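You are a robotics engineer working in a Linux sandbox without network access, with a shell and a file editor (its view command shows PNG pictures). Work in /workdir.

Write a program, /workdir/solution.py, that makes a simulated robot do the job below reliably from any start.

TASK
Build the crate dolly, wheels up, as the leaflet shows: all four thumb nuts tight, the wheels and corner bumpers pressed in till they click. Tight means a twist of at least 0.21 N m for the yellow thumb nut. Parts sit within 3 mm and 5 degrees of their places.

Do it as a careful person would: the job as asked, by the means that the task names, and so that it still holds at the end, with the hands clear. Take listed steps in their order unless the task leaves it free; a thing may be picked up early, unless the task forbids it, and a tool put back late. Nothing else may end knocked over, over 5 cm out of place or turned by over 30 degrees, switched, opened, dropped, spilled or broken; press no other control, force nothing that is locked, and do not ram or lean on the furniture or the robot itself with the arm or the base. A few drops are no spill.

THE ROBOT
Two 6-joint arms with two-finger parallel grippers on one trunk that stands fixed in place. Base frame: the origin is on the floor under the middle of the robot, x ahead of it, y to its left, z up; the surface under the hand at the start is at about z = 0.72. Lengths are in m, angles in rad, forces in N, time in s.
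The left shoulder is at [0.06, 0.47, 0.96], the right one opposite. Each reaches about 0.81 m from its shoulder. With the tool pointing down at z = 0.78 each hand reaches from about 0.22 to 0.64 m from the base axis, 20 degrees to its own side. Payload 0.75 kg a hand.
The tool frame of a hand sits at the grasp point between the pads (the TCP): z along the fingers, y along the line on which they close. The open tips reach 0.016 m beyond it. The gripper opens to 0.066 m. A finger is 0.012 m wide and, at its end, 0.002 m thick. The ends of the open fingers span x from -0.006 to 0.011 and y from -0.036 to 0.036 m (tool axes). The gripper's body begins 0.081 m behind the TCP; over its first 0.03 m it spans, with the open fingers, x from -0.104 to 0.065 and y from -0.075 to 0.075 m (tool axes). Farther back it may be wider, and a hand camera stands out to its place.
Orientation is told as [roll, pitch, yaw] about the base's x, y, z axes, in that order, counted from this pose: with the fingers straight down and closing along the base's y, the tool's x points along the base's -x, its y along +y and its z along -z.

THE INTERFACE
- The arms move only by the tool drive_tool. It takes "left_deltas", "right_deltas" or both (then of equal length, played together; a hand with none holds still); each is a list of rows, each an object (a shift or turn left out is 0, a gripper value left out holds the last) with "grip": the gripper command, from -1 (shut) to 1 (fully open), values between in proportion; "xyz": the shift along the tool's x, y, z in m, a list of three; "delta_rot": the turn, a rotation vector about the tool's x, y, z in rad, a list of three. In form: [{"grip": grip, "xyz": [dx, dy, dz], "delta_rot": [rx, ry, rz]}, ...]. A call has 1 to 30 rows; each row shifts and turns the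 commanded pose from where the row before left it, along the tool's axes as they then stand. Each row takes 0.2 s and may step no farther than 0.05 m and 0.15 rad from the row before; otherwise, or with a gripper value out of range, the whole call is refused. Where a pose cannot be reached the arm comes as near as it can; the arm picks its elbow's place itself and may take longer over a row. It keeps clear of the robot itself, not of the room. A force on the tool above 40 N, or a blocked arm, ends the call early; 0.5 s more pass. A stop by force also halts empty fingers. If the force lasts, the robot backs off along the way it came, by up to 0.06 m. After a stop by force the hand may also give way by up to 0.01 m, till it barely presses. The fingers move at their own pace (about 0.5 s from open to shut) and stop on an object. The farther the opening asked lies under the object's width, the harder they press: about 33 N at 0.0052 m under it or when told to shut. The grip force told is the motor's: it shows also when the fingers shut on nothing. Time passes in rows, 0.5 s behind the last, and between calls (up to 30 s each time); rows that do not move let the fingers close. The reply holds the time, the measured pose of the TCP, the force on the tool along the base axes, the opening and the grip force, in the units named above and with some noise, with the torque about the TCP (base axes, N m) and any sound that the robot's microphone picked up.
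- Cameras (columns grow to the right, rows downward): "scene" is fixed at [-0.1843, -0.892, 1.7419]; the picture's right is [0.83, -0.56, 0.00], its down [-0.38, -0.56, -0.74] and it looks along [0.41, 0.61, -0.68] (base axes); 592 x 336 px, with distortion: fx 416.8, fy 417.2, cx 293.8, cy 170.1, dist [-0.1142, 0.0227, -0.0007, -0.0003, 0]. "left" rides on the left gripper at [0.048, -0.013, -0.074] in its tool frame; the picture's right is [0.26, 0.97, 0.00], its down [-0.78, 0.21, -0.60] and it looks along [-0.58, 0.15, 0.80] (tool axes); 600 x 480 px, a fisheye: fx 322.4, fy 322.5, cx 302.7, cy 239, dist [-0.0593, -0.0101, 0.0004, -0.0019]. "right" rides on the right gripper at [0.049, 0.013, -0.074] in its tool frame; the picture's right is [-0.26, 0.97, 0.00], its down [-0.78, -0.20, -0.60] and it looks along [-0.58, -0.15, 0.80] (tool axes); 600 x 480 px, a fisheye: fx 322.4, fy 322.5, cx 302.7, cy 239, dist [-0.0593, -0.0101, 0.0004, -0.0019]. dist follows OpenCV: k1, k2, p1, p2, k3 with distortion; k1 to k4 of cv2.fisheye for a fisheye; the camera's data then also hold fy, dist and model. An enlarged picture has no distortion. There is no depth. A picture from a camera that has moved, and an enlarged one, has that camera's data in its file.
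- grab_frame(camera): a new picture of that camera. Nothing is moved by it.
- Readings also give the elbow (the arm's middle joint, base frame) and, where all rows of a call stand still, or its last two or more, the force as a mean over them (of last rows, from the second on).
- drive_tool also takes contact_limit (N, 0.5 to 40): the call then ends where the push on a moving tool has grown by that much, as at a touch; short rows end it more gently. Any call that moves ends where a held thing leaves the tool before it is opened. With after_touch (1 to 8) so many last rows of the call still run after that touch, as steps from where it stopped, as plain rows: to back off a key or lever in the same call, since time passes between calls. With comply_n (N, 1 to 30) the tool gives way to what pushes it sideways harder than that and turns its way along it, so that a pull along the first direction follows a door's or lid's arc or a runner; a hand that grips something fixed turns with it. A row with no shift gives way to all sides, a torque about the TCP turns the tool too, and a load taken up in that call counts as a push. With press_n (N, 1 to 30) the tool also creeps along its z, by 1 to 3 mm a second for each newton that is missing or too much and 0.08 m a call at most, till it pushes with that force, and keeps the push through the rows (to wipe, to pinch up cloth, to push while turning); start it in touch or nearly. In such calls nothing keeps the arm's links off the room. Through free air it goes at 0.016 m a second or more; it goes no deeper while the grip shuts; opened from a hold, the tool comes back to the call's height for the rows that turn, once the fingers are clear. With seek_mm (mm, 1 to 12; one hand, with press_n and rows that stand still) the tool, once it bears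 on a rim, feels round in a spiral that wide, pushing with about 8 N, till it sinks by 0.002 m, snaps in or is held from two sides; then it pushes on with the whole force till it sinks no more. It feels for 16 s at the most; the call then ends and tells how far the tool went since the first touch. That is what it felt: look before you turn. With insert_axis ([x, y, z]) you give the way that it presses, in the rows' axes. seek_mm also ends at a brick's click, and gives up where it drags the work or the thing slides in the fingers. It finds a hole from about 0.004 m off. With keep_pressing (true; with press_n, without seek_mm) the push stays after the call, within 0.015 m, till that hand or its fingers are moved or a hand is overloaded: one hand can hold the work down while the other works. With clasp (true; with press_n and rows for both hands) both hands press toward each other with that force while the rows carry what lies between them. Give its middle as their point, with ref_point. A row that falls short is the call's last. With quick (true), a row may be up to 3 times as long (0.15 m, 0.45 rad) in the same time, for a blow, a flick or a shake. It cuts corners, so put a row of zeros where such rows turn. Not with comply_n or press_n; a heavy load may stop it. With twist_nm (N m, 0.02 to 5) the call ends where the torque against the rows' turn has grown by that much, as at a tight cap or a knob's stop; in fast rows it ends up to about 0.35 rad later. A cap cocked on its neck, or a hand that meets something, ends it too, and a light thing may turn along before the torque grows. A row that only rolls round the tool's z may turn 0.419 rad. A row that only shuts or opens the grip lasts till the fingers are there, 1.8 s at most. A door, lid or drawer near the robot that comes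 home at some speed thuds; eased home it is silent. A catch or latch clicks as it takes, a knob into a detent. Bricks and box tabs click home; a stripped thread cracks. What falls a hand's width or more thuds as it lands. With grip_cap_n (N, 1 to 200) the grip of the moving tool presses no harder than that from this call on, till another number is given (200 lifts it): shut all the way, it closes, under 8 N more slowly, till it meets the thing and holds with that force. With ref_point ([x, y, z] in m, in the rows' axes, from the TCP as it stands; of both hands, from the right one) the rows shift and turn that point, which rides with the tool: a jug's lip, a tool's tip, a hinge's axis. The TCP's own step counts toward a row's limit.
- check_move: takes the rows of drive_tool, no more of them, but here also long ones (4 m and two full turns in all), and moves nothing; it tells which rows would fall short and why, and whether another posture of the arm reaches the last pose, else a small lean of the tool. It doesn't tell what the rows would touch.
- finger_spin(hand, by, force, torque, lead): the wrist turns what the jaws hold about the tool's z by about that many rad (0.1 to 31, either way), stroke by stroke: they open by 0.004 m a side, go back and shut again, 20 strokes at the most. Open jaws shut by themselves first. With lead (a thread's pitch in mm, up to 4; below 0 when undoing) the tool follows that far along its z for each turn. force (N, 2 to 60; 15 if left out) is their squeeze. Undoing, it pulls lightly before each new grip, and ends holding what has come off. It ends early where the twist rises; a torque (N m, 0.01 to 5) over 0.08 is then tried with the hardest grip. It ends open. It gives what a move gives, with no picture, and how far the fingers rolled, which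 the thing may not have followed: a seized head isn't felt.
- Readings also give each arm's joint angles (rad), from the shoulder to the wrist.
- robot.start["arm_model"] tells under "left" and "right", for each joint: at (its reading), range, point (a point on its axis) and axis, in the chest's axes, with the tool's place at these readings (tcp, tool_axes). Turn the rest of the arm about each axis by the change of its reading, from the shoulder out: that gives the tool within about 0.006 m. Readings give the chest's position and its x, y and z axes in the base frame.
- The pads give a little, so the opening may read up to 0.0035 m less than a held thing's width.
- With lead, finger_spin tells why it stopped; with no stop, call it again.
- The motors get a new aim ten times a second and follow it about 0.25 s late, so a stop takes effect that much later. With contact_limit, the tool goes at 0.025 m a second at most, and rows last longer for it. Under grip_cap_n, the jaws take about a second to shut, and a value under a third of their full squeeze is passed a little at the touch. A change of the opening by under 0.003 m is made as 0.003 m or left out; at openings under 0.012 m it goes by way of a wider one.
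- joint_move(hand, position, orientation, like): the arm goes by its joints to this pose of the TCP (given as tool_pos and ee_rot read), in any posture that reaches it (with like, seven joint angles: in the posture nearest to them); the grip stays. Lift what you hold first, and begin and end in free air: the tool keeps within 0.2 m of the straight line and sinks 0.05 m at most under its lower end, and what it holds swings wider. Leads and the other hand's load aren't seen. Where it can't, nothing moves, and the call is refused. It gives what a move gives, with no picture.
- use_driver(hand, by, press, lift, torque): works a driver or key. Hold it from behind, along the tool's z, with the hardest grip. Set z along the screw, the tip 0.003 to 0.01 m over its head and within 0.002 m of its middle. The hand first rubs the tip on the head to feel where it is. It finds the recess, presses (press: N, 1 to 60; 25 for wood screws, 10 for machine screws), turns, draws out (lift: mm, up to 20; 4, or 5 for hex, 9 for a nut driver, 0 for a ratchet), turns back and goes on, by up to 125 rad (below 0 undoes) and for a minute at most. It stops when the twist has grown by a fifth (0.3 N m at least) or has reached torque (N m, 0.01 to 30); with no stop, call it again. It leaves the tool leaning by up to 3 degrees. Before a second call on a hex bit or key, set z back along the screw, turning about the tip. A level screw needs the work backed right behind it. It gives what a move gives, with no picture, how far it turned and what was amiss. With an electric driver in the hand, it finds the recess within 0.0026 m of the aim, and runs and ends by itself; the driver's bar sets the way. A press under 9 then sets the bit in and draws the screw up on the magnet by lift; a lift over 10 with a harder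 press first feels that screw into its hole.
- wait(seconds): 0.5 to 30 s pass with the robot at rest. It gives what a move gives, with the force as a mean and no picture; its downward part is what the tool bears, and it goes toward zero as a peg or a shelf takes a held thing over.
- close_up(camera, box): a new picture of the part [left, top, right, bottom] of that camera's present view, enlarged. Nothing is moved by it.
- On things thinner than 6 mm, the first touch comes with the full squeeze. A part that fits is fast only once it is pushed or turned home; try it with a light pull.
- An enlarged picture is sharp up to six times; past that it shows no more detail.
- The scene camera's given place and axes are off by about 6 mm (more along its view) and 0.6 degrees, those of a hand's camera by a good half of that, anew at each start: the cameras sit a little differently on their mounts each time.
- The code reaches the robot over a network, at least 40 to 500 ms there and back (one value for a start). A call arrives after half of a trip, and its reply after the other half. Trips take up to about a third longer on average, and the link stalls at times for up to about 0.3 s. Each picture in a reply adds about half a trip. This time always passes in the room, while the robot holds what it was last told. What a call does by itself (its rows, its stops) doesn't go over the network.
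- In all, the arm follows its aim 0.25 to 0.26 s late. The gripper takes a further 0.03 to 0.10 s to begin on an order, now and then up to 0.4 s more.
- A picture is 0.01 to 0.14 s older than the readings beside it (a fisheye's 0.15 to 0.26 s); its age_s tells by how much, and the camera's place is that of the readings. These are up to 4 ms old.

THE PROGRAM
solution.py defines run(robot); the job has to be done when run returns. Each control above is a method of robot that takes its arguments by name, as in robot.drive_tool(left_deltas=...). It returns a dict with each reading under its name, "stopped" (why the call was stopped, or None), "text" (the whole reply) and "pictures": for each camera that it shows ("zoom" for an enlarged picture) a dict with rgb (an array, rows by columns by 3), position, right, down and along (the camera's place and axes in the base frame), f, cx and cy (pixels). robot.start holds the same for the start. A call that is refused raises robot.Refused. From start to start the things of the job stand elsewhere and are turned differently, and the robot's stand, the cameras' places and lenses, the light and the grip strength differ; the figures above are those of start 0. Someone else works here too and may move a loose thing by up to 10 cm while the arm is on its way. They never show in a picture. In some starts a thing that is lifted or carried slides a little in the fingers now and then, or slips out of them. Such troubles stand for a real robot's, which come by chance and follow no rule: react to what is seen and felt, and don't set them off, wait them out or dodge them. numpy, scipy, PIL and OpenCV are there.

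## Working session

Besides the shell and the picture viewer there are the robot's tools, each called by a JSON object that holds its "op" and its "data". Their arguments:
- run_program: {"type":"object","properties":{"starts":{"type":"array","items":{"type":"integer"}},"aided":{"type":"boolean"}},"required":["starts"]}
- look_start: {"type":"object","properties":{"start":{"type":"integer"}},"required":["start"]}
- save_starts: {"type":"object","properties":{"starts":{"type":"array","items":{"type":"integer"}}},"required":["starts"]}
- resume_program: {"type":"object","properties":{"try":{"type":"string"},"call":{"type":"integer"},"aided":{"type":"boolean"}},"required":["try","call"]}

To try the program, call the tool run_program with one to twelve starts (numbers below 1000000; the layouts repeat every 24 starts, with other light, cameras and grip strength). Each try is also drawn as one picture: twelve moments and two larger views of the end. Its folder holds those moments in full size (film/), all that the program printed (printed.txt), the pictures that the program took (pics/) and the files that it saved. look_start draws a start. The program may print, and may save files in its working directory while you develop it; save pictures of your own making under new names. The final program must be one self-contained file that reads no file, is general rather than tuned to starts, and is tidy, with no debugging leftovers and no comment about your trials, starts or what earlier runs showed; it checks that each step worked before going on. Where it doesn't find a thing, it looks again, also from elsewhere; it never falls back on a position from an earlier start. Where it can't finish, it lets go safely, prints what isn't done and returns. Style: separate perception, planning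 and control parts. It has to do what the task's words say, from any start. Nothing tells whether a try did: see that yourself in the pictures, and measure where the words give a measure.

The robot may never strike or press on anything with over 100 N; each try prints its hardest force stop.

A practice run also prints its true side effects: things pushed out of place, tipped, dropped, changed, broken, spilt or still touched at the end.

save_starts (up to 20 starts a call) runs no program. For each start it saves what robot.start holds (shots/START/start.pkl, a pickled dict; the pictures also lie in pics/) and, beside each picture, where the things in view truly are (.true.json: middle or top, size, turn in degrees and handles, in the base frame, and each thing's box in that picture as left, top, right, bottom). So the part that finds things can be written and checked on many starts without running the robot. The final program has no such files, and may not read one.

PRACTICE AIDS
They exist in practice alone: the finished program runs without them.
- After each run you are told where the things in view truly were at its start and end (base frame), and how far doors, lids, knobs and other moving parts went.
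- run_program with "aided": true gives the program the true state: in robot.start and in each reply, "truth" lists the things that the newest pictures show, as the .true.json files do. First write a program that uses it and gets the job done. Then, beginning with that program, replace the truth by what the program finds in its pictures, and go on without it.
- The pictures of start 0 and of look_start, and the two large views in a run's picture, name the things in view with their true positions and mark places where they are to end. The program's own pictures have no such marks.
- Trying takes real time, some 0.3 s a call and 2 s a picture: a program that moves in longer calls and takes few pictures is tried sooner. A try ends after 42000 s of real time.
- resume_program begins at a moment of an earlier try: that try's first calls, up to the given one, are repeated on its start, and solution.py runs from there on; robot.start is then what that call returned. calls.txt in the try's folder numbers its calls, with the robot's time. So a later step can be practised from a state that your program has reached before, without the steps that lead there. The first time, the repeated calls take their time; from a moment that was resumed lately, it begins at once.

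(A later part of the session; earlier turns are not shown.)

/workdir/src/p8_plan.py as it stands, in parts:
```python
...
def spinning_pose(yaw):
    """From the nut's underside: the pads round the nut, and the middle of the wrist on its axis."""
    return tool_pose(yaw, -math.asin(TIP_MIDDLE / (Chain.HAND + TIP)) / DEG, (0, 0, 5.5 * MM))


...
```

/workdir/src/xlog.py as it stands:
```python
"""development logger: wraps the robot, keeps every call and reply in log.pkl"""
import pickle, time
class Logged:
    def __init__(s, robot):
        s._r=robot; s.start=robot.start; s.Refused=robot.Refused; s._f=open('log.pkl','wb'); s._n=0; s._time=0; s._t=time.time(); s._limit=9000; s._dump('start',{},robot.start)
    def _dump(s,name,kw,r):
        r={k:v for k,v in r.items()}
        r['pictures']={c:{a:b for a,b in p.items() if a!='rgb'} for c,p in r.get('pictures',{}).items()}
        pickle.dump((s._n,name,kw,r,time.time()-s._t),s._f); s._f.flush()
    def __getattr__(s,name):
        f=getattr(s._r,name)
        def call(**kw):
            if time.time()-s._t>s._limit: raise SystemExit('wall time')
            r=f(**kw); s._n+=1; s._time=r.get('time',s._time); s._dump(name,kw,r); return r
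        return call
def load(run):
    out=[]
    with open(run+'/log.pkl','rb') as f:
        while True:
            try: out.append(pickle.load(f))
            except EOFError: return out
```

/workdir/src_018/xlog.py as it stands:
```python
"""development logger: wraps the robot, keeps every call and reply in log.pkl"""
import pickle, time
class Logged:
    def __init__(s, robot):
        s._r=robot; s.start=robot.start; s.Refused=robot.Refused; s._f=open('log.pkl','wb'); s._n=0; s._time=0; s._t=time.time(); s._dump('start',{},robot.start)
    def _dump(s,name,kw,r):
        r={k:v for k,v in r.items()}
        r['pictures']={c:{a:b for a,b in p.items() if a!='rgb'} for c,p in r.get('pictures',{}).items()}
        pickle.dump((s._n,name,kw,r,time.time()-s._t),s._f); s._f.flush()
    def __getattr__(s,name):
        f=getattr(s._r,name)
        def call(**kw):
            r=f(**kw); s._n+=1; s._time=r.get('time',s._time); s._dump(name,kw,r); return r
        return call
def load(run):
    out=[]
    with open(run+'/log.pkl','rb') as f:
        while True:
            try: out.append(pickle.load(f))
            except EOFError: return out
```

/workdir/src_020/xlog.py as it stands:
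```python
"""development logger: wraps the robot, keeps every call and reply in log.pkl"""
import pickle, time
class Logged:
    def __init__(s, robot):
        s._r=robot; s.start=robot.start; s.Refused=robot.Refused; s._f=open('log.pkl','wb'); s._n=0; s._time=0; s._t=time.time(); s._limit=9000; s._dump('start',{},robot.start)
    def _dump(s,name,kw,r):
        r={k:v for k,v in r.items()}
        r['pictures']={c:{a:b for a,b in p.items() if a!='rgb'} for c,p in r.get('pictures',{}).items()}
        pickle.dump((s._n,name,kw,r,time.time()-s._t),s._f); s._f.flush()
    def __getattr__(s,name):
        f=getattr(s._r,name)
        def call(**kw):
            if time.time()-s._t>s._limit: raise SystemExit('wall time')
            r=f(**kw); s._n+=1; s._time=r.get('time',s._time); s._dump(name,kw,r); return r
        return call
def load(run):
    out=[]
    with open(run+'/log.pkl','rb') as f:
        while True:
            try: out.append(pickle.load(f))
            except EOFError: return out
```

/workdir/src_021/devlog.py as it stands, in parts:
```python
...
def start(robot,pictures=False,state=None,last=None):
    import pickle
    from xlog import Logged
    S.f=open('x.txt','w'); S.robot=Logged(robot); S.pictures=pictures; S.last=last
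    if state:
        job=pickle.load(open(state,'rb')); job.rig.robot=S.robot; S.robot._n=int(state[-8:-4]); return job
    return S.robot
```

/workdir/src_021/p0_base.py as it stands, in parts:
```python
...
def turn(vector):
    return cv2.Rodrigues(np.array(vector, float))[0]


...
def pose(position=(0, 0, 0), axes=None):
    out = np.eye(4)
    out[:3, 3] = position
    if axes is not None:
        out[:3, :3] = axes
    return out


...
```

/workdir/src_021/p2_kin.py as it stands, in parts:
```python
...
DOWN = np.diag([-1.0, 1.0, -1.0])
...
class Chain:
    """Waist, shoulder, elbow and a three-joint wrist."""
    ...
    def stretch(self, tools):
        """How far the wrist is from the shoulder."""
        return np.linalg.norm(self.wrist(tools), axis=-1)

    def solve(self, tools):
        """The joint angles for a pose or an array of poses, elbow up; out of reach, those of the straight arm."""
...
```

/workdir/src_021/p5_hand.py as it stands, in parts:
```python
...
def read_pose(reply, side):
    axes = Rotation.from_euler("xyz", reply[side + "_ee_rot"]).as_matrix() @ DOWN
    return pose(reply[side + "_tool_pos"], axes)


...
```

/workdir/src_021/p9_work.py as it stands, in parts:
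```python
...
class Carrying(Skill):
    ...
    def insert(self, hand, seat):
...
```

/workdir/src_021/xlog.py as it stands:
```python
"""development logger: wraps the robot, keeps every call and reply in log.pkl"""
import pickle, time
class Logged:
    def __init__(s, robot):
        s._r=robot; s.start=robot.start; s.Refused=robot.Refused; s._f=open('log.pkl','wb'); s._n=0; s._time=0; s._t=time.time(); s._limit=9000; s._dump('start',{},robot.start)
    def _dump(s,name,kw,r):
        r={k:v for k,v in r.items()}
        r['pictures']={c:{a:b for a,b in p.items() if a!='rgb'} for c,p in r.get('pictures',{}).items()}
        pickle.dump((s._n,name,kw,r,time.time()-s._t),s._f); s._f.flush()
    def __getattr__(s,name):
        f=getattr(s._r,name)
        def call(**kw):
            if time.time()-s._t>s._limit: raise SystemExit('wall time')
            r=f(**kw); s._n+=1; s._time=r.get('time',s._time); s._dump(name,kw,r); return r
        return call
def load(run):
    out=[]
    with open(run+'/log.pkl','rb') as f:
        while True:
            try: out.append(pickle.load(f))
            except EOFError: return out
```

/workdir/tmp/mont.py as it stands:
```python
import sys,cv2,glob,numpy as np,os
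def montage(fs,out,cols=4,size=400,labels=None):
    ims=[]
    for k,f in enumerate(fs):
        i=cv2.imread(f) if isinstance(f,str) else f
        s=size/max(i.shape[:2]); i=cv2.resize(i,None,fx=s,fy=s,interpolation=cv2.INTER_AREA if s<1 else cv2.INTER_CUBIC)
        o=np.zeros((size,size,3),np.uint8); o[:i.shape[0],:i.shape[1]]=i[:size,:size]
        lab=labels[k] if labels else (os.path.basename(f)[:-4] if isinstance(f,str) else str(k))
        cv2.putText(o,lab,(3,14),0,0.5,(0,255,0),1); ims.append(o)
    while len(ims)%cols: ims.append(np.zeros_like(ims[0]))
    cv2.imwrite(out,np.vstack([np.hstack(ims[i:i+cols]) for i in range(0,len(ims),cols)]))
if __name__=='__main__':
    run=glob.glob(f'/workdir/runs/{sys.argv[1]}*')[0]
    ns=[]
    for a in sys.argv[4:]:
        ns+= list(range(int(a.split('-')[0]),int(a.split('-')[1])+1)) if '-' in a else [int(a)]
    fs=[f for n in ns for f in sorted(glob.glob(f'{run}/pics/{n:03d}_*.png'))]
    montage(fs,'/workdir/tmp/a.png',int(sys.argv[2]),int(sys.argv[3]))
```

```bash
cd /workdir; python3 - <<'E'
import sys; sys.path.insert(0,'/workdir/src')
from xlog import load
import numpy as np
np.set_printoptions(precision=3,suppress=True,linewidth=220)
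for run,side,a,b in (('021_start49','left',456,471),('021_start55','right',366,372)):
  for n,name,kw,r,t in load('/workdir/runs/'+run):
    if a<=n<=b and name!='grab_frame':
        print(n,name[:5],len(kw.get(side+'_deltas') or []),kw.get('quick'),np.array(r[side+'_joint angles']),np.array(r[side+'_tool_pos']))
E
cat src/p4_belief.py | sed -n 1,120p
```

```text
456 drive 2 False [0.805 1.108 0.    0.661 0.028 1.384 2.763] [0.463 0.044 0.782]
457 drive 2 False [0.805 1.1   0.    0.661 0.03  1.384 2.763] [0.464 0.043 0.786]
458 drive 2 False [0.805 1.091 0.    0.677 0.03  1.374 2.761] [0.464 0.043 0.787]
459 drive 1 False [0.803 1.086 0.    0.688 0.03  1.37  2.766] [0.463 0.044 0.787]
460 drive 15 True [ 0.813  1.089  0.     0.686  0.005  1.36  -2.609] [0.463 0.042 0.786]
461 drive 3 False [ 0.813  1.087  0.     0.689  0.003  1.36  -2.602] [0.463 0.042 0.786]
462 drive 2 False [ 0.815  1.091  0.     0.674  0.007  1.381 -2.616] [0.462 0.042 0.788]
463 drive 2 False [ 0.815  1.093  0.     0.688  0.01   1.372 -2.62 ] [0.46  0.043 0.784]
464 drive 15 True [0.803 1.08  0.    0.7   0.03  1.361 2.758] [0.463 0.044 0.787]
466 drive 2 False [0.803 1.094 0.    0.681 0.028 1.375 2.761] [0.463 0.045 0.784]
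467 drive 2 False [0.803 1.103 0.    0.665 0.028 1.382 2.761] [0.463 0.044 0.784]
468 drive 1 False [0.803 1.103 0.    0.665 0.028 1.384 2.761] [0.464 0.044 0.784]
469 drive 15 True [0.796 1.234 0.    0.405 0.038 1.546 0.897] [0.469 0.041 0.783]
470 joint 0 None [0.796 1.237 0.    0.398 0.038 1.55  0.897] [0.469 0.041 0.783]
471 drive 3 False [0.796 1.23  0.    0.447 0.04  1.518 0.897] [0.467 0.042 0.773]
366 drive 2 False [ 0.798  1.082  0.     0.709 -0.01   1.395 -2.679] [ 0.464 -0.058  0.784]
367 drive 2 False [ 0.794  1.086  0.     0.707 -0.003  1.4   -2.679] [ 0.464 -0.06   0.782]
368 drive 2 False [ 0.796  1.086  0.     0.693 -0.009  1.408 -2.681] [ 0.465 -0.059  0.785]
369 drive 1 False [ 0.796  1.086  0.     0.695 -0.009  1.407 -2.683] [ 0.465 -0.059  0.785]
370 drive 15 True [ 0.792  1.216  0.     0.435 -0.003  1.567 -0.305] [ 0.472 -0.053  0.785]
371 joint 0 None [ 0.792  1.218  0.     0.433 -0.002  1.569 -0.305] [ 0.471 -0.053  0.785]
372 drive 3 False [ 0.794  1.218  0.     0.433 -0.002  1.569 -0.305] [ 0.471 -0.053  0.785]
from p0_base import *
from p2_kin import *
from p1b_kit import *
from p3_view import *
# ======================================================================
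# Perception: where the hands, the mat and the deck truly are
# ======================================================================

class Belief:
    """A Kalman filter over the errors of both arms' readings and the poses of the mat and deck.

    An arm's error is an offset of each joint, a give in proportion to its load,
    and a small rest that is forgotten as the joint moves on.
    """

    OFFSET = np.array([15, 15, 25, 25, 30, 25]) * 1e-3
    GIVE = np.array([0, 15, 15, 15, 15, 0]) * 1e-3
    REST = np.array([1.5, 1.5, 2, 2.5, 2.5, 2.5]) * 1e-3
    MEMORY = 0.4
    NUDGE = np.array([0.5, 0.5, 0.1, 0.3, 0.5, 2]) * 1e-3
    BLUR = np.array([0.15, 0.15, 0.15, 0.6, 0.6, 0.6]) * 1e-3

    def __init__(self, chains):
        self.chains = chains
        self.slots = {"left": slice(0, 18), "right": slice(18, 36), "mat": slice(36, 42), "deck": slice(42, 48)}
        self.errors = {side: np.zeros((3, 6)) for side in chains}
        self.angles = {}
        self.frames = {}
        self.covariance = np.diag(np.r_[np.tile(np.r_[self.OFFSET, self.GIVE, self.REST], 2), np.zeros(12)] ** 2)

    def weights(self, side, q):
        return np.array([np.ones(6), self.chains[side].loads(q), np.ones(6)])

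    def error(self, side, q):
        return (self.errors[side] * self.weights(side, q)).sum(0)

    def true_tool(self, side, q):
        return self.chains[side].forward(q + self.error(side, q))

    def reading_for(self, side, tool):
        """The joint readings at which the tool truly has this pose."""
        q = self.chains[side].solve(tool)
        return q - self.error(side, q)

    def follow(self, side, q):
        """Forget the rest of the error as far as the arm has moved."""
        kept = np.exp(-np.linalg.norm(q - self.angles.get(side, q)) / self.MEMORY)
        self.angles[side] = q
        rest = np.arange(48)[self.slots[side]][12:]
        self.errors[side][2] *= kept
        self.covariance[rest] *= kept
        self.covariance[:, rest] *= kept
        self.covariance[rest, rest] += (1 - kept ** 2) * self.REST ** 2

    def place(self, name, frame, spread):
        slot = self.slots[name]
        self.frames[name] = frame
        self.covariance[slot] = self.covariance[:, slot] = 0
        self.loosen(name, spread)

    def loosen(self, name, spread):
        slot = self.slots[name]
        self.covariance[slot, slot] += np.diag(np.square(spread))

    def loosen_about(self, name, pivot, angle):
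        """The thing may have turned about an upright axis through the pivot."""
        twist = angle * np.r_[np.cross(EZ, self.frames[name][:3, 3] - pivot), EZ]
        self.covariance[self.slots[name], self.slots[name]] += np.outer(twist, twist)

    def tie(self, name, leader, shares):
        """Make a thing's pose as unsure as that of another, and wrong in the same way."""
        own, other = self.slots[name], self.slots[leader]
        common = np.diag(shares) @ self.covariance[other, other]
        self.covariance[own, own] += common
        self.covariance[own, other] = self.covariance[other, own] = common

    def rates(self, side, name, pivot):
        """How the thing seems to move about the pivot, to the hand's camera, with each unknown."""
        q = self.angles[side]
        _, points, axes = self.chains[side].links(q)
        joints = np.vstack([np.cross(axes, pivot - points).T, axes.T])
        rates = np.zeros((6, 48))
        rates[:, self.slots[side]] = -np.hstack([joints * w for w in self.weights(side, q)])
        if name:
            own = np.eye(6)
            own[:3, 3:] = np.cross(np.eye(3), pivot - self.frames[name][:3, 3]).T
            rates[:, self.slots[name]] = own
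        return rates

    def doubted(self, side, name, doubt):
        """The covariance, widened for an arm that has jumped or a deck that has been nudged."""
        extra = np.zeros(48)
        extra[self.slots[side]][12:] = self.REST
        extra[self.slots["deck"]] = self.NUDGE * (name == "deck")
        return self.covariance + np.diag(np.square(doubt * extra))

    def spread(self, side, name, pivot, doubt=0):
        rates = self.rates(side, name, pivot)
        return rates @ self.doubted(side, name, doubt) @ rates.T + np.diag(self.BLUR ** 2)

    def learn(self, side, name, fit):
        """Take in what a fit tells, with as much doubt as its surprise calls for."""
        def likelihood(doubt):
            prior = self.spread(side, name, fit.pivot, doubt)
            mix = np.eye(6) + fit.information @ prior
            return fit.evidence @ prior @ np.linalg.solve(mix, fit.evidence) - np.linalg.slogdet(mix)[1]

        doubt = max((0, 1, 2, 4, 8), key=lambda d: likelihood(d) - 3 * math.log2(1 + d))
        rates = self.rates(side, name, fit.pivot)
        mix = np.eye(6) + fit.information @ self.spread(side, name, fit.pivot, doubt)
        self.covariance = self.doubted(side, name, doubt)
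        gain = self.covariance @ rates.T @ np.linalg.inv(mix)
        step = gain @ fit.evidence
        self.covariance -= gain @ fit.information @ rates @ self.covariance
        self.covariance = (self.covariance + self.covariance.T) / 2
        for key in self.errors:
            self.errors[key] += step[self.slots[key]].reshape(3, 6)
        for key in self.frames:
            self.frames[key] = twisted(self.frames[key], step[self.slots[key]])
        return doubt
```

```bash
cd /workdir; cat > tmp/t_cmd.py <<'E'
import sys; sys.path.insert(0,'/workdir/src')
from xlog import load
from p5_hand import *
np.set_printoptions(precision=3,suppress=True,linewidth=220)
run,side,a,b=sys.argv[1],sys.argv[2],int(sys.argv[3]),int(sys.argv[4])
import pickle
st=pickle.load(open('/workdir/shots/0/start.pkl','rb'))
ch=Chain(np.array(st['chest position'])+st['arm_model'][side]['point'][1])
cmd=None
for n,name,kw,r,t in load('/workdir/runs/'+run):
    if name=='joint_move' and kw['hand']==side:
        cmd=pose(kw['position'],Rotation.from_euler('xyz',kw['orientation']).as_matrix()@DOWN)
    if name=='drive_tool' and cmd is not None:
        for row in kw.get(side+'_deltas') or []:
            cmd=cmd@pose(row.get('xyz',[0,0,0]),turn(np.array(row.get('delta_rot',[0,0,0.]))))
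            if a<=n<=b and 'xyz' in row: print('   ',n,ch.solve(cmd),'%.4f'%ch.stretch(cmd),cmd[:3,3])
    if a<=n<=b and name!='grab_frame':
        p=read_pose(r,side);print(n,name[:5],ch.solve(p),'%.4f'%ch.stretch(p),p[:3,3],r[side+'_contact_force'],r['time'])
E
python3 tmp/t_cmd.py 021_start49 left 458 469
```

```text
    458 [-0.801  1.045  0.685 -0.03   1.365 -2.766] 0.5880 [0.47  0.038 0.811]
458 drive [-0.803  1.09   0.678 -0.03   1.375 -2.76 ] 0.5885 [0.464 0.043 0.787] [17.7, -18.2, -4.3] 767.5
459 drive [-0.803  1.084  0.69  -0.03   1.37  -2.767] 0.5876 [0.463 0.044 0.787] [5.3, -5.8, 0.2] 769.0
    460 [-0.794  1.106  0.629 -0.037  1.403 -2.373] 0.5918 [0.469 0.043 0.792]
    460 [-0.791  1.133  0.576 -0.041  1.437 -1.985] 0.5951 [0.471 0.042 0.792]
    460 [-0.79   1.17   0.503 -0.042  1.482 -1.6  ] 0.5989 [0.473 0.041 0.792]
    460 [-0.795  1.217  0.407 -0.039  1.539 -1.218] 0.6026 [0.473 0.038 0.792]
    460 [-0.801  1.298  0.245 -0.034  1.627 -0.839] 0.6057 [0.472 0.035 0.792]
    460 [-0.806  1.322  0.197 -0.027  1.655 -0.459] 0.6059 [0.47  0.034 0.792]
    460 [-0.812  1.322  0.197 -0.019  1.657 -0.079] 0.6059 [0.469 0.033 0.792]
    460 [-0.819  1.32   0.197 -0.01   1.645  0.301] 0.6059 [0.469 0.03  0.793]
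    460 [-0.824  1.272  0.243 -0.003  1.624  0.682] 0.6057 [0.47  0.026 0.808]
    460 [-0.828  1.181  0.425  0.002  1.526  1.064] 0.6020 [0.467 0.027 0.808]
    460 [-0.829  1.133  0.523  0.004  1.468  1.448] 0.5979 [0.465 0.028 0.808]
    460 [-0.826  1.096  0.597  0.002  1.422  1.835] 0.5938 [0.465 0.031 0.807]
    460 [-0.819  1.069  0.652 -0.003  1.387  2.225] 0.5903 [0.466 0.035 0.807]
    460 [-0.814  1.052  0.687 -0.01   1.364  2.617] 0.5879 [0.466 0.037 0.807]
460 drive [-0.814  1.087  0.688 -0.005  1.361  2.608] 0.5878 [0.463 0.042 0.786] [13.0, -13.0, -5.5] 772.6
    461 [-0.814  1.059  0.683 -0.004  1.358  2.605] 0.5882 [0.468 0.037 0.804]
461 drive [-0.814  1.085  0.689 -0.003  1.363  2.601] 0.5877 [0.463 0.042 0.786] [-6.3, 5.5, -2.8] 774.0
    462 [-0.817  1.086  0.66  -0.011  1.385  2.621] 0.5898 [0.463 0.038 0.795]
462 drive [-0.815  1.092  0.67  -0.007  1.386  2.615] 0.5890 [0.462 0.042 0.788] [-4.2, 4.6, 1.9] 775.0
    463 [-0.817  1.087  0.685 -0.012  1.368  2.624] 0.5880 [0.46  0.04  0.787]
463 drive [-0.815  1.093  0.684 -0.011  1.375  2.62 ] 0.5881 [0.46  0.043 0.784] [3.1, -2.7, 3.0] 776.0
    464 [-0.823  1.105  0.628 -0.003  1.405  2.227] 0.5919 [0.462 0.036 0.793]
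    464 [-0.826  1.132  0.573  0.002  1.44   1.837] 0.5953 [0.462 0.034 0.793]
    464 [-0.827  1.169  0.498  0.003  1.486  1.45 ] 0.5991 [0.464 0.032 0.793]
    464 [-0.822  1.218  0.4   -0.001  1.544  1.066] 0.6028 [0.467 0.032 0.793]
    464 [-0.816  1.319  0.197 -0.007  1.653  0.684] 0.6059 [0.47  0.033 0.793]
    464 [-0.81   1.319  0.197 -0.014  1.657  0.303] 0.6059 [0.47  0.034 0.793]
    464 [-0.804  1.32   0.197 -0.022  1.659 -0.077] 0.6059 [0.472 0.036 0.793]
    464 [-0.798  1.32   0.197 -0.031  1.649 -0.458] 0.6059 [0.474 0.036 0.793]
    464 [-0.793  1.257  0.262 -0.038  1.618 -0.838] 0.6056 [0.479 0.034 0.811]
    464 [-0.789  1.176  0.426 -0.043  1.528 -1.216] 0.6019 [0.478 0.037 0.811]
    464 [-0.788  1.128  0.522 -0.045  1.472 -1.598] 0.5979 [0.477 0.039 0.811]
    464 [-0.791  1.091  0.596 -0.043  1.426 -1.983] 0.5939 [0.474 0.039 0.811]
    464 [-0.798  1.064  0.65  -0.037  1.392 -2.371] 0.5905 [0.47  0.038 0.811]
    464 [-0.803  1.048  0.683 -0.03   1.37  -2.763] 0.5881 [0.468 0.038 0.81 ]
464 drive [-0.803  1.078  0.701 -0.031  1.362 -2.76 ] 0.5868 [0.463 0.044 0.787] [17.3, -17.1, -4.2] 779.6
    466 [-0.805  1.095  0.654 -0.029  1.382 -2.765] 0.5902 [0.466 0.04  0.791]
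466 drive [-0.803  1.094  0.681 -0.028  1.378 -2.76 ] 0.5883 [0.463 0.045 0.784] [-12.2, 13.5, 1.4] 781.2
    467 [-0.804  1.098  0.65  -0.032  1.382 -2.765] 0.5905 [0.466 0.039 0.791]
467 drive [-0.803  1.103  0.664 -0.028  1.386 -2.761] 0.5895 [0.463 0.044 0.784] [-15.1, 15.9, 1.4] 782.2
468 drive [-0.802  1.103  0.663 -0.028  1.387 -2.762] 0.5896 [0.464 0.044 0.784] [-12.2, 14.0, 1.4] 783.2
    469 [-0.794  1.117  0.621 -0.039  1.401 -2.367] 0.5923 [0.47  0.042 0.788]
    469 [-0.791  1.144  0.567 -0.043  1.435 -1.979] 0.5956 [0.472 0.042 0.788]
    469 [-0.79   1.182  0.492 -0.044  1.482 -1.594] 0.5994 [0.473 0.041 0.788]
    469 [-0.794  1.232  0.391 -0.04   1.54  -1.212] 0.6031 [0.473 0.038 0.788]
    469 [-0.8    1.328  0.197 -0.035  1.645 -0.834] 0.6059 [0.473 0.035 0.788]
    469 [-0.805  1.328  0.197 -0.028  1.649 -0.453] 0.6059 [0.471 0.035 0.788]
    469 [-0.811  1.328  0.197 -0.02   1.651 -0.073] 0.6059 [0.469 0.033 0.787]
    469 [-0.818  1.327  0.198 -0.012  1.647  0.307] 0.6059 [0.468 0.031 0.788]
    469 [-0.823  1.322  0.2   -0.005  1.64   0.688] 0.6059 [0.468 0.029 0.79 ]
    469 [-0.827  1.199  0.398  0.     1.539  1.071] 0.6028 [0.468 0.027 0.805]
    469 [-0.828  1.148  0.501  0.002  1.48   1.455] 0.5989 [0.466 0.028 0.805]
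    469 [-0.825  1.111  0.577  0.     1.433  1.841] 0.5950 [0.465 0.031 0.805]
    469 [-0.819  1.083  0.633 -0.005  1.397  2.231] 0.5916 [0.466 0.034 0.804]
    469 [-0.814  1.066  0.668 -0.012  1.374  2.623] 0.5892 [0.466 0.036 0.804]
469 drive [-0.796  1.231  0.41  -0.039  1.544 -0.899] 0.6025 [0.469 0.041 0.783] [3.6, -4.0, 10.0] 784.9
```

```bash
cd /workdir; cat src/p7_room.py; grep -n "TIP_MIDDLE\|^TIP\|FULL_WIDTH =" src/p1b_kit.py src/p0_base.py
```

```text
from p0_base import *
from p1b_kit import *
from p2_kin import *
from p4b_world import *
# ======================================================================
# Planning: the room that the hand needs, and ways to hold the parts
# ======================================================================


def outline_points(corners, spacing):
    """Points along a closed outline."""
    corners = np.asarray(corners, float)
    return np.vstack([np.linspace(a, b, math.ceil(np.linalg.norm(b - a) / spacing), endpoint=False)
                      for a, b in zip(corners, np.roll(corners, -1, axis=0))])


def frame_points(x, y, z, spacing):
    return outline_points([(x[0], y[0], z), (x[1], y[0], z), (x[1], y[1], z), (x[0], y[1], z)], spacing)


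def finger_points(width, levels=(15.7, 11, 6, 0, -7, -15, -25, -35, -48, -64)):
    sections = np.array([(-64, -29, 29, 7, 34), (-48, -23, 29, 6, 28), (-35, -18, 21, 4.8, 23.3),
                         (15.7, 0.2, 10, 0, 1.8)])
    rings = []
    for z in levels:
        back, front, inner, outer = (np.interp(z, sections[:, 0], column) for column in sections[:, 1:].T)
        rings.append(frame_points((back, front), (inner, outer), z, 6 + (16 - z) / 12))
    one = millimetres(np.vstack(rings)) + (0, width / 2, 0)
    return np.vstack([one, one * (1, -1, 1)])


def body_points(side):
    """The hand behind the fingers: rail, camera, motor, the block at its back, and the wrist."""
    camera = (0, 26) if side == "right" else (-26, 0)
    boxes = [((-20, 16), (-75, 75), (-70, -96)), ((46, 65), camera, (-72, -92)),
             ((-35, 30), (-20, 20), (-110, -150)), ((-104, -66), (-22, 22), (-92, -135))]
    rings = [frame_points(x, y, z, 19) for x, y, levels in boxes for z in levels]
    return millimetres(np.vstack(rings + [circle(38, z, 10) for z in (-170, -200, -225)]))


def part_points(kind):
    points = SHAPES[kind].edges[:, :3]
    return points[np.unique(np.round(points / (5 * MM)), axis=0, return_index=True)[1]]


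BODY_POINTS = {side: body_points(side) for side in ("left", "right")}
PART_POINTS = {kind: part_points(kind) for kind in KINDS}


class Relief:
    """The height of all that is on the table, grown sideways a little, some more, and widely."""

    CELL = 2 * MM
    LOW, HIGH = np.array([-0.1, -0.9]), np.array([1.0, 0.9])
    TIGHT, ROOMY, WIDE = range(3)

    def __init__(self, world, without=()):
        self.axes = [np.arange(low, high, self.CELL, dtype=np.float32) for low, high in zip(self.LOW, self.HIGH)]
        heights = self.surroundings(world.mat)
        heights[self.axes[0] < TRUNK_FRONT] = TRUNK_TOP
        for body in (world.body("mat"), *world.bodies(without=(*without, *world.held()))):
            for solid in body.shape.solids:
                self.draw(heights, solid, body.frame)
        self.maps = [cv2.dilate(heights, cv2.getStructuringElement(cv2.MORPH_ELLIPSE, (size, size)))
                     for size in (3, 7, 11)]
        x, y = self.grid(inverse(world.mat))
        self.maps[self.WIDE] = np.maximum(self.maps[self.WIDE], np.float32(TABLE_TOP + CLUTTER * (np.abs(y) > 0.48)))
        x, y = self.grid(np.eye(4))
        for chain in world.belief.chains.values():
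            self.maps[self.WIDE][np.hypot(x - chain.shoulder[0], y - chain.shoulder[1]) < 0.09] = chain.shoulder[2]

    def grid(self, frame):
        x, y = self.axes[0][:, None], self.axes[1][None, :]
        return [a * x + b * y + (c * MAT_TOP + d) for a, b, c, d in frame[:2].astype(np.float32)]

    def surroundings(self, mat):
        """The table, with the leaflet and the crates that stand behind the mat."""
        x, y = self.grid(inverse(mat))
        behind = x - np.where((y > 0.03) & (y < 0.46), 0.208, 0.27)
        return (TABLE_TOP + np.clip(5 * behind, 0, 0.4)).astype(np.float32)

    def draw(self, heights, solid, frame):
        corners = carry(frame, solid.corners)[:, :2]
        low = np.maximum(np.floor((corners.min(0) - self.LOW) / self.CELL).astype(int), 0)
        high = np.maximum(np.ceil((corners.max(0) - self.LOW) / self.CELL).astype(int) + 1, 0)
        window = tuple(slice(a, b) for a, b in zip(low, high))
        x, y = self.axes[0][window[0], None], self.axes[1][None, window[1]]
        top, bottom = np.full(heights[window].shape, np.inf), np.full(heights[window].shape, -np.inf)
        for a, b, c, d in solid.planes @ inverse(frame):
            level = (0.5 * self.CELL * math.hypot(a, b) - d - a * x - b * y) / (c if abs(c) > 1e-6 else 1e-6)
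            if c > -1e-6:
                top = np.minimum(top, level)
            else:
                bottom = np.maximum(bottom, level)
        heights[window] = np.where(top >= bottom, np.maximum(top, heights[window]), heights[window])

    def gaps(self, frames, points, grown):
        """For each frame, the least height of the points that ride on it over what is below them."""
        placed = frames[..., :3, :3] @ points.T + frames[..., :3, 3:]
        rows, columns = (np.clip((placed[..., k, :] - self.LOW[k]) / self.CELL + 0.5, 0, len(self.axes[k]) - 1)
                         .astype(np.int32) for k in (0, 1))
        return (placed[..., 2, :] - self.maps[grown][rows, columns]).min(-1)

    def crowding(self, frames, points, least):
        """A cost for small things that come near others; endless where they would touch."""
        tight, roomy = (self.gaps(frames, points, grown) for grown in (self.TIGHT, self.ROOMY))
        return np.where(tight < least, np.inf, 1.5 * ramp(roomy, least, least - 5 * MM))


def tool_pose(yaw, pitch, tips=(0, 0, 0), depth=0.0):
    """The fingertips pass this point by the depth; a pitch leans the hand to the side of its camera."""
    axes = about_z(yaw * DEG) @ about_y(-pitch * DEG) @ DOWN
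    return pose(tips - axes @ (TIP_MIDDLE, 0, TIP - depth), axes)


class Grip:
    """A way to hold a part: the tool's pose in the part's frame, and the width between the pads."""

    def __init__(self, tool, width, cost=0.0):
        self.tool, self.width, self.cost = tool, width, cost
        self.opening = min(width + 15 * MM, FULL_WIDTH)
        self.fingers = np.vstack([finger_points(self.opening), finger_points(width, (15.7, 11))])


def grip_from_above(yaw, pitch, middle, lowest, width, cost=0.0):
    """The pads lie round this middle, and no corner of a fingertip is lower than told."""
    depth = (middle[2] - lowest - 4.9 * abs(math.sin(pitch * DEG))) / math.cos(pitch * DEG)
    return Grip(tool_pose(yaw, pitch, millimetres(middle), depth * MM), width * MM, cost)


def make_grips():
    pitches = (0, 8, 16, 24, 31, 38, 45, -12, -24)
    upright = pose(axes=Z_TO_X.T)
    return {
        "brace": [grip_from_above(-90, pitch, (0, y, 4), 1.5, 39.8, y / 40)
                  for y in (0, 25) for pitch in pitches[:5]],
        "fork": [grip_from_above(yaw, pitch, (0, -3, 27), 20, 32.6, cost)
                 for yaw, cost in ((-90, 0), (90, 1)) for pitch in pitches],
        "nut": [grip_from_above(0, pitch, (0, 0, 11), lowest, 29.4, cost)
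                for lowest, cost in ((3, 0), (7, 1.5)) for pitch in pitches],
        "bumper": [grip_from_above(0, pitch, (0, 0, 12), lowest, 36, cost)
                   for lowest, cost in ((5, 0), (9, 1.5)) for pitch in pitches],
        "wheel": [Grip(upright @ tool_pose(90, 0, (0, 0, reach * MM)), 20.2 * MM, cost)
                  for reach, cost in ((11, 0), (15, 1))]
                 + [Grip(tool_pose(0, pitch, depth=6 * MM), 2 * WHEEL_RADIUS, 0.5) for pitch in range(-85, 91, 5)],
    }


def spins(count):
    return np.array([pose(axes=about_z(2 * math.pi * k / count)) for k in range(count)])


def skews(middle):
    """Small turns of the hand about this point of a part, which the closing jaws then force on the part."""
    return [twisted(np.eye(4), np.array([0, 0, 0, 0, roll, yaw]) * DEG, middle)
            for roll in (-13, 0, 13) for yaw in (-18, 0, 18) if roll or yaw]


CLUTTER = 45 * MM
TRUNK_FRONT, TRUNK_TOP = 0.177, 0.842
GRIPS = make_grips()
SYMMETRIES = {"brace": spins(2), "fork": spins(1), "nut": spins(24), "bumper": spins(24),
              "wheel": np.concatenate([spins(24), spins(24) @ pose(axes=DOWN)])}
PICK_TURNS = dict(SYMMETRIES, fork=np.array([np.eye(4), *skews(millimetres((0, -3, 27)))]))
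PLAIN_GRIPS = {kind: (SYMMETRIES[kind][::2 if len(SYMMETRIES[kind]) > 2 else 1, None]
                      @ np.array([grip.tool for grip in GRIPS[kind] if grip.cost < 1])).reshape(-1, 4, 4) for kind in KINDS}
src/p1b_kit.py:19:TIP = 15.7 * MM
src/p1b_kit.py:20:TIP_MIDDLE = 5 * MM
src/p1b_kit.py:21:FULL_WIDTH = 66 * MM
```

```bash
cd /workdir; sed -i 's/tool_pose(yaw, -math.asin(TIP_MIDDLE/tool_pose(yaw, math.asin(TIP_MIDDLE/' src/p8_plan.py; python3 - <<'E'
import sys; sys.path.insert(0,'src')
from p8_plan import *
for y in (0,90,180):
    t=spinning_pose(y); print((t[:3,3]-Chain.HAND*t[:3,2])*1000, t[:3,3]*1000)
E
awk '$1>=600 && $1<=700' runs/021_start48/x.txt | grep -v "anchor mat" | cut -c1-150
```

```text
[ -0.   0. 221.] [ 4.6  0.  21.3]
[ -0.  -0. 221.] [ 0.   4.6 21.3]
[  0.  -0. 221.] [-4.6  0.  21.3]
603   on nut 28.70 [ 1.  -0.4 -0.6  2.6 -7.4 -5.2]
604   turn -2.62 lag 13 twist 0.10 [-7.1 -6.5 10.9] 28.30 [ 1.1 -0.5 -0.1]
605   turn -2.54 lag 40 twist 0.34 [-7.4 -8.6 10.8] 28.20 [ 1.  -0.4  0.3]
606   anchor deck 0.57 1269 [-0.3 -0.7  0.5 -3.1 -3.5 -0.4] 
606   turned 0.86
607   turn -2.46 lag 41 twist 0.37 [5.9 4.5 1.7] 28.20 [ 0.6 -1.1  0.7]
608   anchor deck 0.57 1265 [-0.1 -0.3 -0.  -1.5  0.4  0.5] 
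608   turned 0.49
609   turn -2.38 lag 49 twist 0.41 [-9.1 -8.6 10.6] 28.30 [ 0.6 -1.4  0.8]
610   anchor deck 0.56 1261 [ 0.1  0.  -0.1  0.2  0.8 -1.4] 
610   turned 1.82
611   turn -2.30 lag 53 twist 0.50 [-7.8 -9.2 11.2] 28.30 [ 0.6 -1.3  0.9]
612   anchor deck 0.55 1223 [ 0.4 -0.3 -0.  -1.4  0.9  0.7] 
612   turned 1.04
615   anchor deck 0.53 1464 [-0.4 -0.7  0.2  3.9 -4.2 -1.5] 
615   refit nut 0.83 95 [-0.1  0.1 -0.6 -1.7 -0.5 -0. ]
615   verify nut far right [0.2 0.8 1.8]
615 CHECKPOINT t=985 cpu=63
615 STEP carry left nut [ 59.6 384.5  -0.4] grip 1 cost 0.4 to far left
618 go right 22 [ 305.  -500.   955.7] lean 0 q [-1.2 -2.9 22.2 -0.1 12.1 -1.5] miss [ -3.5   1.4  -2.9  -0.3   1.1 -10.2]
619 go left 12 [500.5 354.5 790.2] lean 8 q [-2.8  5.4 17.6  0.8  7.  -3.2] miss [ 0.5 -1.8 -1.2 -3.3  0.8 -1. ]
620   refit nut 0.58 82 [  0.1  -0.1   0.4   1.7   1.  -11.5]
622   refit nut 0.48 101 [-0.2 -0.   0.5  2.5 -0.8  0.3]
628   at grip [-1.   0.3 -0.7 -1.2  4.8  2.3]
629   gripped 28.80 25.90
631 go left 14 [465.7  41.9 819.2] lean 6 q [-8.4  9.5  8.5  0.7 12.3 -5.5] miss [ 2.1  0.   2.3 -6.1 -5.4  2.5]
632   anchor deck 0.59 1102 [-2.4  1.2  1.4  3.3  1.4  5.8] 
632   refit nut 0.71 83 [ 1.1 -0.2  0.1  9.6 33.8 -0.4]
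634   anchor deck 0.55 1079 [-0.3 -0.1  0.4 -0.9 -4.3 -0.2] 
634   refit nut 0.64 84 [-0.1  0.   0.1 -2.4  2.3  0.1]
636   lined up [ 0.4  0.1 -0.4  1.2 -0.7 -1.3]
637   lower 4.50 lag 10.15 [ 3.6 -3.1 13.3]
638 STOP ['stopped in row 3 (left hand): it sank and bears again, or is held from two sides; the commanded pose is now the measured one']
639   SEEK 5.53 [ 6.9 -1.4] [-1.9  2.9 -1.9]
640   anchor deck 0.52 1075 [-5.   0.8  0.5 -0.1 -1.3 -0.8] 
640   refit nut 0.17 77 [  2.5  -0.8   3.1  -3.3 -10.4   0.2]
640   refit nut 0.18 85 [  2.2  -0.5   3.7  -7.4 -28.4  -0.1]
640 LOAD NOT SEEN
640   down [7.  9.8 9.8] [-1.9  2.9 -1.9]
642   anchor deck 0.56 1108 [-0.3  0.2 -0.1 -0.1 -0.5  0.1] 
642   refit nut 0.19 79 [ 3.3 -0.7  1.6 -0.3 -3.4 -0.4]
642   refit nut 0.25 72 [  3.2  -0.9   0.1  38.8 127.5  -1.7]
645   lined up [ 0.  -0.6 -0.2  2.9 -1.6 -0.9]
646   lower 4.50 lag 11.62 [-3.2  3.6 14.6]
647 STOP ['stopped in row 3 (left hand): it sank and bears again, or is held from two sides; the commanded pose is now the measured one']
648   SEEK 4.14 [4.6 1.6] [-2.2  2.8 -0.1]
649   anchor deck 0.46 1155 [-6.7  1.6  0.  -0.9  1.5 22.3] 
649   refit nut 0.14 68 [ 0.4 -0.3 -0.2 -1.2  0.3 -0.1]
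649   refit nut 0.19 71 [ 1.2 -0.4 -1.4  4.1 10.4 -0. ]
649 LOAD NOT SEEN
649   down [ 7.8  8.6 33.7] [-2.2  2.8 -0.1]
651   anchor deck 0.48 1153 [-0.9  0.5  0.4  2.1 -1.1  9.5] 
651   refit nut 0.20 71 [ 0.7  0.2 -0.7  4.1 11.7  0.1]
653   lined up [-0.3  0.5  0.1 -3.2  1.5 -0.6]
654   lower 4.50 lag 10.35 [-1.7  0.7 13.5]
656   SEEK 10.45 [ 0.3 -0.9] [ 3.7 -4.3 -1.6]
657   anchor deck 0.49 1106 [-0.2  0.1 -0.1 -2.2  0.  -2.7] 
657   refit nut 0.19 73 [ 0.1 -0.2  0.2  0.8  6.  -0.3]
657   refit nut 0.20 72 [  0.4  -0.3  -2.   32.1 132.8  -3.1]
657   down [  0.9  13.  102. ] [ 3.7 -4.3 -1.6]
659   anchor deck 0.45 1210 [ 0.1 -0.1  0.   2.   4.5  1.5] 
659   refit nut 0.21 71 [ 0.3 -0.3 -0.2  0.9  2.4 -0.4]
663   lined up [-0.1  0.2  0.3  3.7 -3.2 -2.3]
664   lower 4.50 lag 7.92 [-9.  10.7 15.7]
665 STOP ['stopped in row 3 (left hand): it sank and bears again, or is held from two sides; the commanded pose is now the measured one']
666   SEEK -6.29 [-3.8  0.9] [-1.3  2.5 -1.8]
667   anchor deck 0.54 986 [ 3.5 -3.   0.7 -7.4 -4.2 -7.9] 
667   refit nut 0.10 64 [-0.1  0.5  1.3  1.1 -5.9  1.4]
667   refit nut 0.36 79 [  -5.1    2.8    6.4  -63.3 -207.1    6.7]
667   down [  9.5   4.  261.3] [-1.3  2.5 -1.8]
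668 TROUBLE the far left nut does not go on
668 CHECKPOINT t=1098 cpu=67
671 CHECKPOINT t=1102 cpu=67
671 SEARCH nut 0
673 go left 5 [434.9  68.6 862.2] lean 0 q [-8.3  8.   9.9  0.2 13.3 -4.1] miss [-0.1 -0.5 -1.9  4.3  1.6  0.1]
674   anchor deck 0.63 1091 [ 1.3  2.1  0.2  6.7 11.5  6.1] 
674 ADMIT nut 0.75 [407.4  37.2 744.1] tilt 4
674 CHECKPOINT t=1106 cpu=68
674 STEP carry left nut [20.2 61.6 -2.1] grip 7 cost 1.3 to far left
676 go left 6 [412.9  37.7 807.8] lean 9 q [-8.6  9.9  8.1 -1.  14.1 -8.4] miss [-0.6 -0.7 -0.4 -3.1 -1.3 -2.6]
677   anchor deck 0.54 1337 [ -0.5  -0.1   0.8 -10.5   6.5   0.2] 
677   refit nut 0.66 79 [   0.2   -0.    -0.2 -103.6 -100.4   -2.7]
677 TROUBLE the nut lies otherwise than it seemed
677 CHECKPOINT t=1110 cpu=69
677 STEP carry left nut [21.2 60.7 -2.2] grip 16 cost 3.1 to far left
678 go left 7 [411.3  35.7 812.4] lean 2 q [-8.9  9.   9.7 -0.1 12.5 -3.7] miss [-0.4 -1.2 -1.   1.9 -5.  -6.8]
679   anchor deck 0.52 1282 [ 0.1 -0.1  0.3  5.   2.   2.2] 
679   refit nut 0.71 78 [  0.2   0.5   0.8 155.1  42.   15. ]
681   anchor deck 0.51 1221 [-0.1  0.1  0.9 -1.4  3.6  0.9] 
681   refit nut 0.60 102 [ -0.1   0.1  -0.  -16.6  48.8   0.3]
685   at grip [ 0.3  0.7 -1.4  0.7  1.3 -1.9]
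686   gripped 28.80 26.50
688 go left 24 [449.   45.5 824.4] lean 9 q [-9.   9.1  9.1  1.9 12.5 19.5] miss [-0.6  0.3 -1.3  2.  -0.8 -1.9]
689   anchor deck 0.66 1055 [ 2.2  0.3 -0.2  2.5 -9.9  2. ] 
689   refit nut 0.63 84 [-0.5 -0.6 -0.5 -3.7  4.9 -1.5]
691   anchor deck 0.63 1098 [ 0.1 -0.4  0.   0.2 -1.6  0.5] 
691   refit nut 0.68 82 [-0.1 -0.   0.3 -3.9  6.1  0.2]
693   lined up [ 0.3  0.1 -0.6 -4.4  0.8 -3.5]
694   lower 4.50 lag 6.70 [ 1.6 -3.3  9.5]
695 STOP ['stopped in row 3 (left hand): it sank and bears again, or is held from two sides; the commanded pose is now the measured one']
696   SEEK -2.05 [-3.2  4.5] [-1.7  1.1 -0.5]
697   anchor deck 0.62 1071 [-1.4  0.6  0.1  1.8 -1.  28.5] 
697   refit nut 0.48 77 [-0.3  0.2  1.4  4.  -2.1  1.1]
697   down [ 0.1  3.6 24.2] [-1.7  1.1 -0.5]
700   anchor deck 0.63 1356 [ 0.1  0.6 -0.  -0.7 -2.9  0.1] 
700   refit nut 0.67 83 [-0.3  0.1 -3.8  0.6 -0.6 -0.5]
700   verify nut far left [0.2 3.7 0.8]
700 CHECKPOINT t=1148 cpu=71
700 STEP fasten left nut far left cost 0.0
```

```bash
cd /workdir; cat tmp/t_zoom.py; ls runs/021_start48 | head -5; ls runs/021_start48 | wc -l; grep -h -A6 "lined up" runs/021_start*/x.txt | awk '/lower 4.50/{print}' | awk '{print $5}' | sort -n | tr '\n' ' '; echo; grep -h "SEEK" runs/021_start*/x.txt | cut -c1-80 | wc -l
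```

```text
import sys,glob,cv2,numpy as np
sys.path.insert(0,'/workdir/src'); sys.path.insert(0,'/workdir/tmp')
from xlog import load
from mont import montage
def pics(run):
    d='/workdir/runs/'+run; log=load(d); fs=sorted(glob.glob(d+'/pics/*.png'))[3:]
    ns=[n for n,name,kw,r,t in log if name in('grab_frame','close_up')]
    return dict(zip(ns,fs))
if __name__=='__main__':
    P=pics(sys.argv[1]); box=[int(v) for v in sys.argv[2].split(',')]
    ns=[int(a) for a in sys.argv[3:]]
    montage([cv2.imread(P[n])[box[1]:box[3],box[0]:box[2]] for n in ns],'/workdir/tmp/a.png',min(3,len(ns)),400,[str(n) for n in ns])
calls.txt
film
film.png
log.pkl
o0007_brace1.jpg
242
-2.34 -1.69 -1.32 -1.16 -1.14 -1.10 -1.10 -1.07 -1.02 -0.93 -0.90 -0.89 -0.69 -0.66 -0.59 -0.35 -0.30 -0.29 -0.20 -0.13 -0.12 -0.12 0.10 0.25 0.31 0.41 0.49 0.56 0.61 0.72 0.86 0.87 0.90 0.90 0.90 0.96 1.09 1.15 1.17 1.69 1.72 2.15 2.35 2.62 2.85 2.89 2.97 3.11 3.31 3.40 3.54 3.60 3.68 3.68 3.69 3.72 3.87 4.02 4.11 4.24 4.24 4.27 4.36 4.58 4.72 4.75 5.19 6.49 6.70 6.95 7.06 7.92 8.50 8.55 8.64 8.83 8.83 8.89 8.90 8.99 9.01 9.26 9.38 9.41 9.49 9.73 9.77 9.91 9.95 9.98 10.03 10.08 10.15 10.35 10.55 10.56 10.66 10.68 10.70 10.79 10.81 11.10 11.16 11.17 11.26 11.28 11.62 11.70 11.76 11.77 11.79 12.12 12.19 13.07 
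61
```

```bash
cd /workdir; python3 tmp/t_zoom.py 021_start48 180,130,440,400 634 640 642 649 657 667; for s in 48 49 50 51 52 53 54 55 56 58; do echo "== $s"; awk '/STEP/{k=($0~/carry .* nut .* to (far|near)/)} k&&/STEP|lined|lower|SEEK|down|TROUBLE/{print}' runs/021_start$s/x.txt | sed 's/STEP carry//; s/\[[^]]*\] grip/grip/' | awk '{ if ($2=="lined") printf " | L"; else if ($2=="lower") printf " %s",$5; else if ($2=="SEEK") printf " S%s",$3; else if ($2=="down") {gsub(/[][]/," "); printf " d(%s %s %s)",$3,$4,$5} else printf "\n%s",$0}'; echo; done | cut -c1-220
```

```text
== 48

220  left nut grip 0 cost 1.0 to near left | L 4.24 d(1.3 9.3 36.1)
335  right nut grip 1 cost 1.2 to near right | L 3.69 d(1.3 8.8 35.6)
453  right nut grip 7 cost 0.6 to far right | L 3.87 d(0.1 8.2 8.7)
615  left nut grip 1 cost 0.4 to far left | L 10.15 S5.53 d(7. 9.8 9.8) | L 11.62 S4.14 d(7.8 8.6 33.7) | L 10.35 S10.45 d(0.9 13. 102.) | L 7.92 S-6.29 d(9.5 4. 261.3)
668 TROUBLE the far left nut does not go on
674  left nut grip 7 cost 1.3 to far left
677 TROUBLE the nut lies otherwise than it seemed
677  left nut grip 16 cost 3.1 to far left | L 6.70 S-2.05 d(0.1 3.6 24.2)
== 49

287  right nut grip 0 cost 0.0 to far right | L 4.24 d(1.8 8.8 42.3)
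393  left nut grip 1 cost 0.1 to far left | L 11.28 S10.99 d(1.2 15.7 23.4) | L 12.12 S12.11 d(2.2 15.4 16.5) | L 10.68 S10.38 d(2. 15. 8.4) | L 2.62 d(1.1 7.7 20.7)
== 50

208  left nut grip 0 cost 1.0 to near left | L 2.97 d(1.8 7.9 32.3)
317  right nut grip 0 cost 1.1 to near right | L 4.27 d(1.5 9. 41.)
473  left nut grip 1 cost 0.1 to far left | L 3.68 d(0.7 7.7 5.2)
596  right nut grip 1 cost 0.2 to far right | L 9.73 S3.01 d(2. 8.3 28.)
== 51

262  right nut grip 0 cost 0.0 to far right | L 3.68 d(1.3 8.9 30.7)
381  left nut grip 0 cost 0.1 to far left | L 3.11 d(0.6 7.6 38.)
495  left nut grip 0 cost 1.7 to near left | L 2.89 d(1.4 8.2 31.5)
617  right nut grip 6 cost 4.2 to near right | L 10.55 S2.32 d(0.6 7.7 15.9)
== 52

292  right nut grip 0 cost 1.0 to near right | L 10.08 S1.73 d(1.8 8. 31.7)
428  left nut grip 7 cost 2.0 to near left | L 10.03 S2.56 d(6.5 7.3 20.3) | L 8.55 S-2.77 d(14.9 -1.1 60.2) | L 1.09 d(0.4 6.7 9.3)
471 TROUBLE the near left nut is not on its seat
474  left nut grip 1 cost 1.1 to near left | L 4.72 d(0.8 10. 9.2)
842  left nut grip 9 cost 4.4 to near left | L 11.70 S11.59 d(5.3 14.9 51.1) | L 9.41 S8.16 d(3.5 13.4 42.7) | L 8.50 S7.70 d(3.2 13.7 20.) | L 8.89 S8.18 d(1.1 13.6 40.)
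898 TROUBLE the near left nut does not go on
906  left nut grip 0 cost 1.0 to near left | L 11.26 S10.84 d(5.7 14.8 6.) | L 8.83 S7.95 d(1.8 14. 14.8) | L 8.90 S7.81 d(0.7 14.1 11.2) | L 8.83 S7.49 d(0.6 14. 26.3)
955 TROUBLE the near left nut does not go on
963  left nut grip 1 cost 1.1 to near left | L 11.76 S11.98 d(6. 16.3 15.9) | L 10.70 S10.60 d(3.2 15.5 13.1) | L 11.10 S8.84 d(3.5 14.6 20.7) | L 9.38 S7.58 d(2.8 14.1 27.5)
1016 TROUBLE the near left nut does not go on
1019  right nut grip 8 cost 9.0 to near left
1039 TROUBLE something is in the way of the hand
1048  left nut grip 2 cost 1.6 to near left | L 11.79 S10.75 d(1.6 16.1 12.1) | L 10.66 S9.60 d(1.9 15.7 8.8) | L 10.56 S9.14 d(1.2 15.5 8.7) | L 10.81 S10.31 d(5.9 15.9 15.7)
1097 TROUBLE the near left nut does not go on
== 53

319  left nut grip 0 cost 0.1 to far left | L 10.79 S7.73 d(4.5 15. 415.6) | L 9.26 S9.70 d(4.1 14.7 17.6) | L 2.15 d(0.2 7.4 17.6)
480  right nut grip 0 cost 0.1 to far right | L 9.95 S11.31 d(4.6 15.4 23.3) | L 9.98 S10.89 d(2.9 15.5 20.2) | L 9.91 S2.99 d(0.9 8.2 22.2)
632  right nut grip 1 cost 1.2 to near right | L 4.75 d(2.3 17.1 105.9) | L 6.49 d(3.2 15.9 87.1) | L 7.06 S1.88
671 TROUBLE the deck is not where it was
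687  right nut grip 0 cost 1.0 to near right | L 9.01 S6.27 d(7.9 15.8 103.4) | L 4.36
720 TROUBLE the deck is not where it was
735  right nut grip 7 cost 1.3 to near right | L 3.40 d(0.7 7.6 15.1)
870  left nut grip 1 cost 1.9 to near left | L 2.35
889 TROUBLE the deck is not where it was
906  left nut grip 0 cost 1.9 to near left
919 TROUBLE the deck is not where it was
936  left nut grip 7 cost 2.1 to near left | L 4.58 d(2.3 16.5 131.2) | L 5.19 d(3.8 15.9 129.7) | L 3.60 d(6.8 15.8 184.6) | L 3.31 d(4.8 15.8 161.8)
981 TROUBLE the near left nut does not go on
989  right nut grip 2 cost 2.3 to near left | L 4.11 d(1.2 8.4 26.9)
== 54

243  right nut grip 0 cost 0.0 to far right | L 11.77 S3.69 d(0.8 8.6 27.2)
352  right nut grip 0 cost 1.0 to near right | L 9.49 S3.34 d(1.4 8.3 42.1)
485  left nut grip 2 cost 1.8 to near left | L 11.17 S3.57 d(1. 9.9 26.4)
633  left nut grip 4 cost 3.8 to far left | L 11.16 S4.17 d(10.2 10.8 40.1) | L 12.19 S5.33 d(8.3 10. 51.6) | L 13.07 S9.90 d(7.2 18.7 391.9)
684 TROUBLE the arm cannot go there
823  right nut grip 15 cost 11.4 to far left
829 TROUBLE the nut lies otherwise than it seemed
== 55

331  right nut grip 1 cost 0.1 to far right | L 8.64 S1.35 d(2.1 5.3 12.9)
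== 56

281  right nut grip 0 cost 0.0 to far right | L 4.02 d(1.3 8.8 27.5)
410  left nut grip 1 cost 1.1 to near left | L 3.54 d(1.2 8.6 18.5)
532  left nut grip 3 cost 2.4 to far left | L 9.77 S2.33 d(1.1 7.2 20.)
681  right nut grip 2 cost 2.5 to near right | L 6.95 S-1.07 d(0.5 8.1 21.)
== 58

295  right nut grip 7 cost 0.3 to far right | L 8.99 S9.62 d(3.7 12.5 12.8) | L 2.85 d(0.3 8.5 59.2)
410  left nut grip 1 cost 1.1 to near left | L 3.72 d(0.9 8. 27.7)
```

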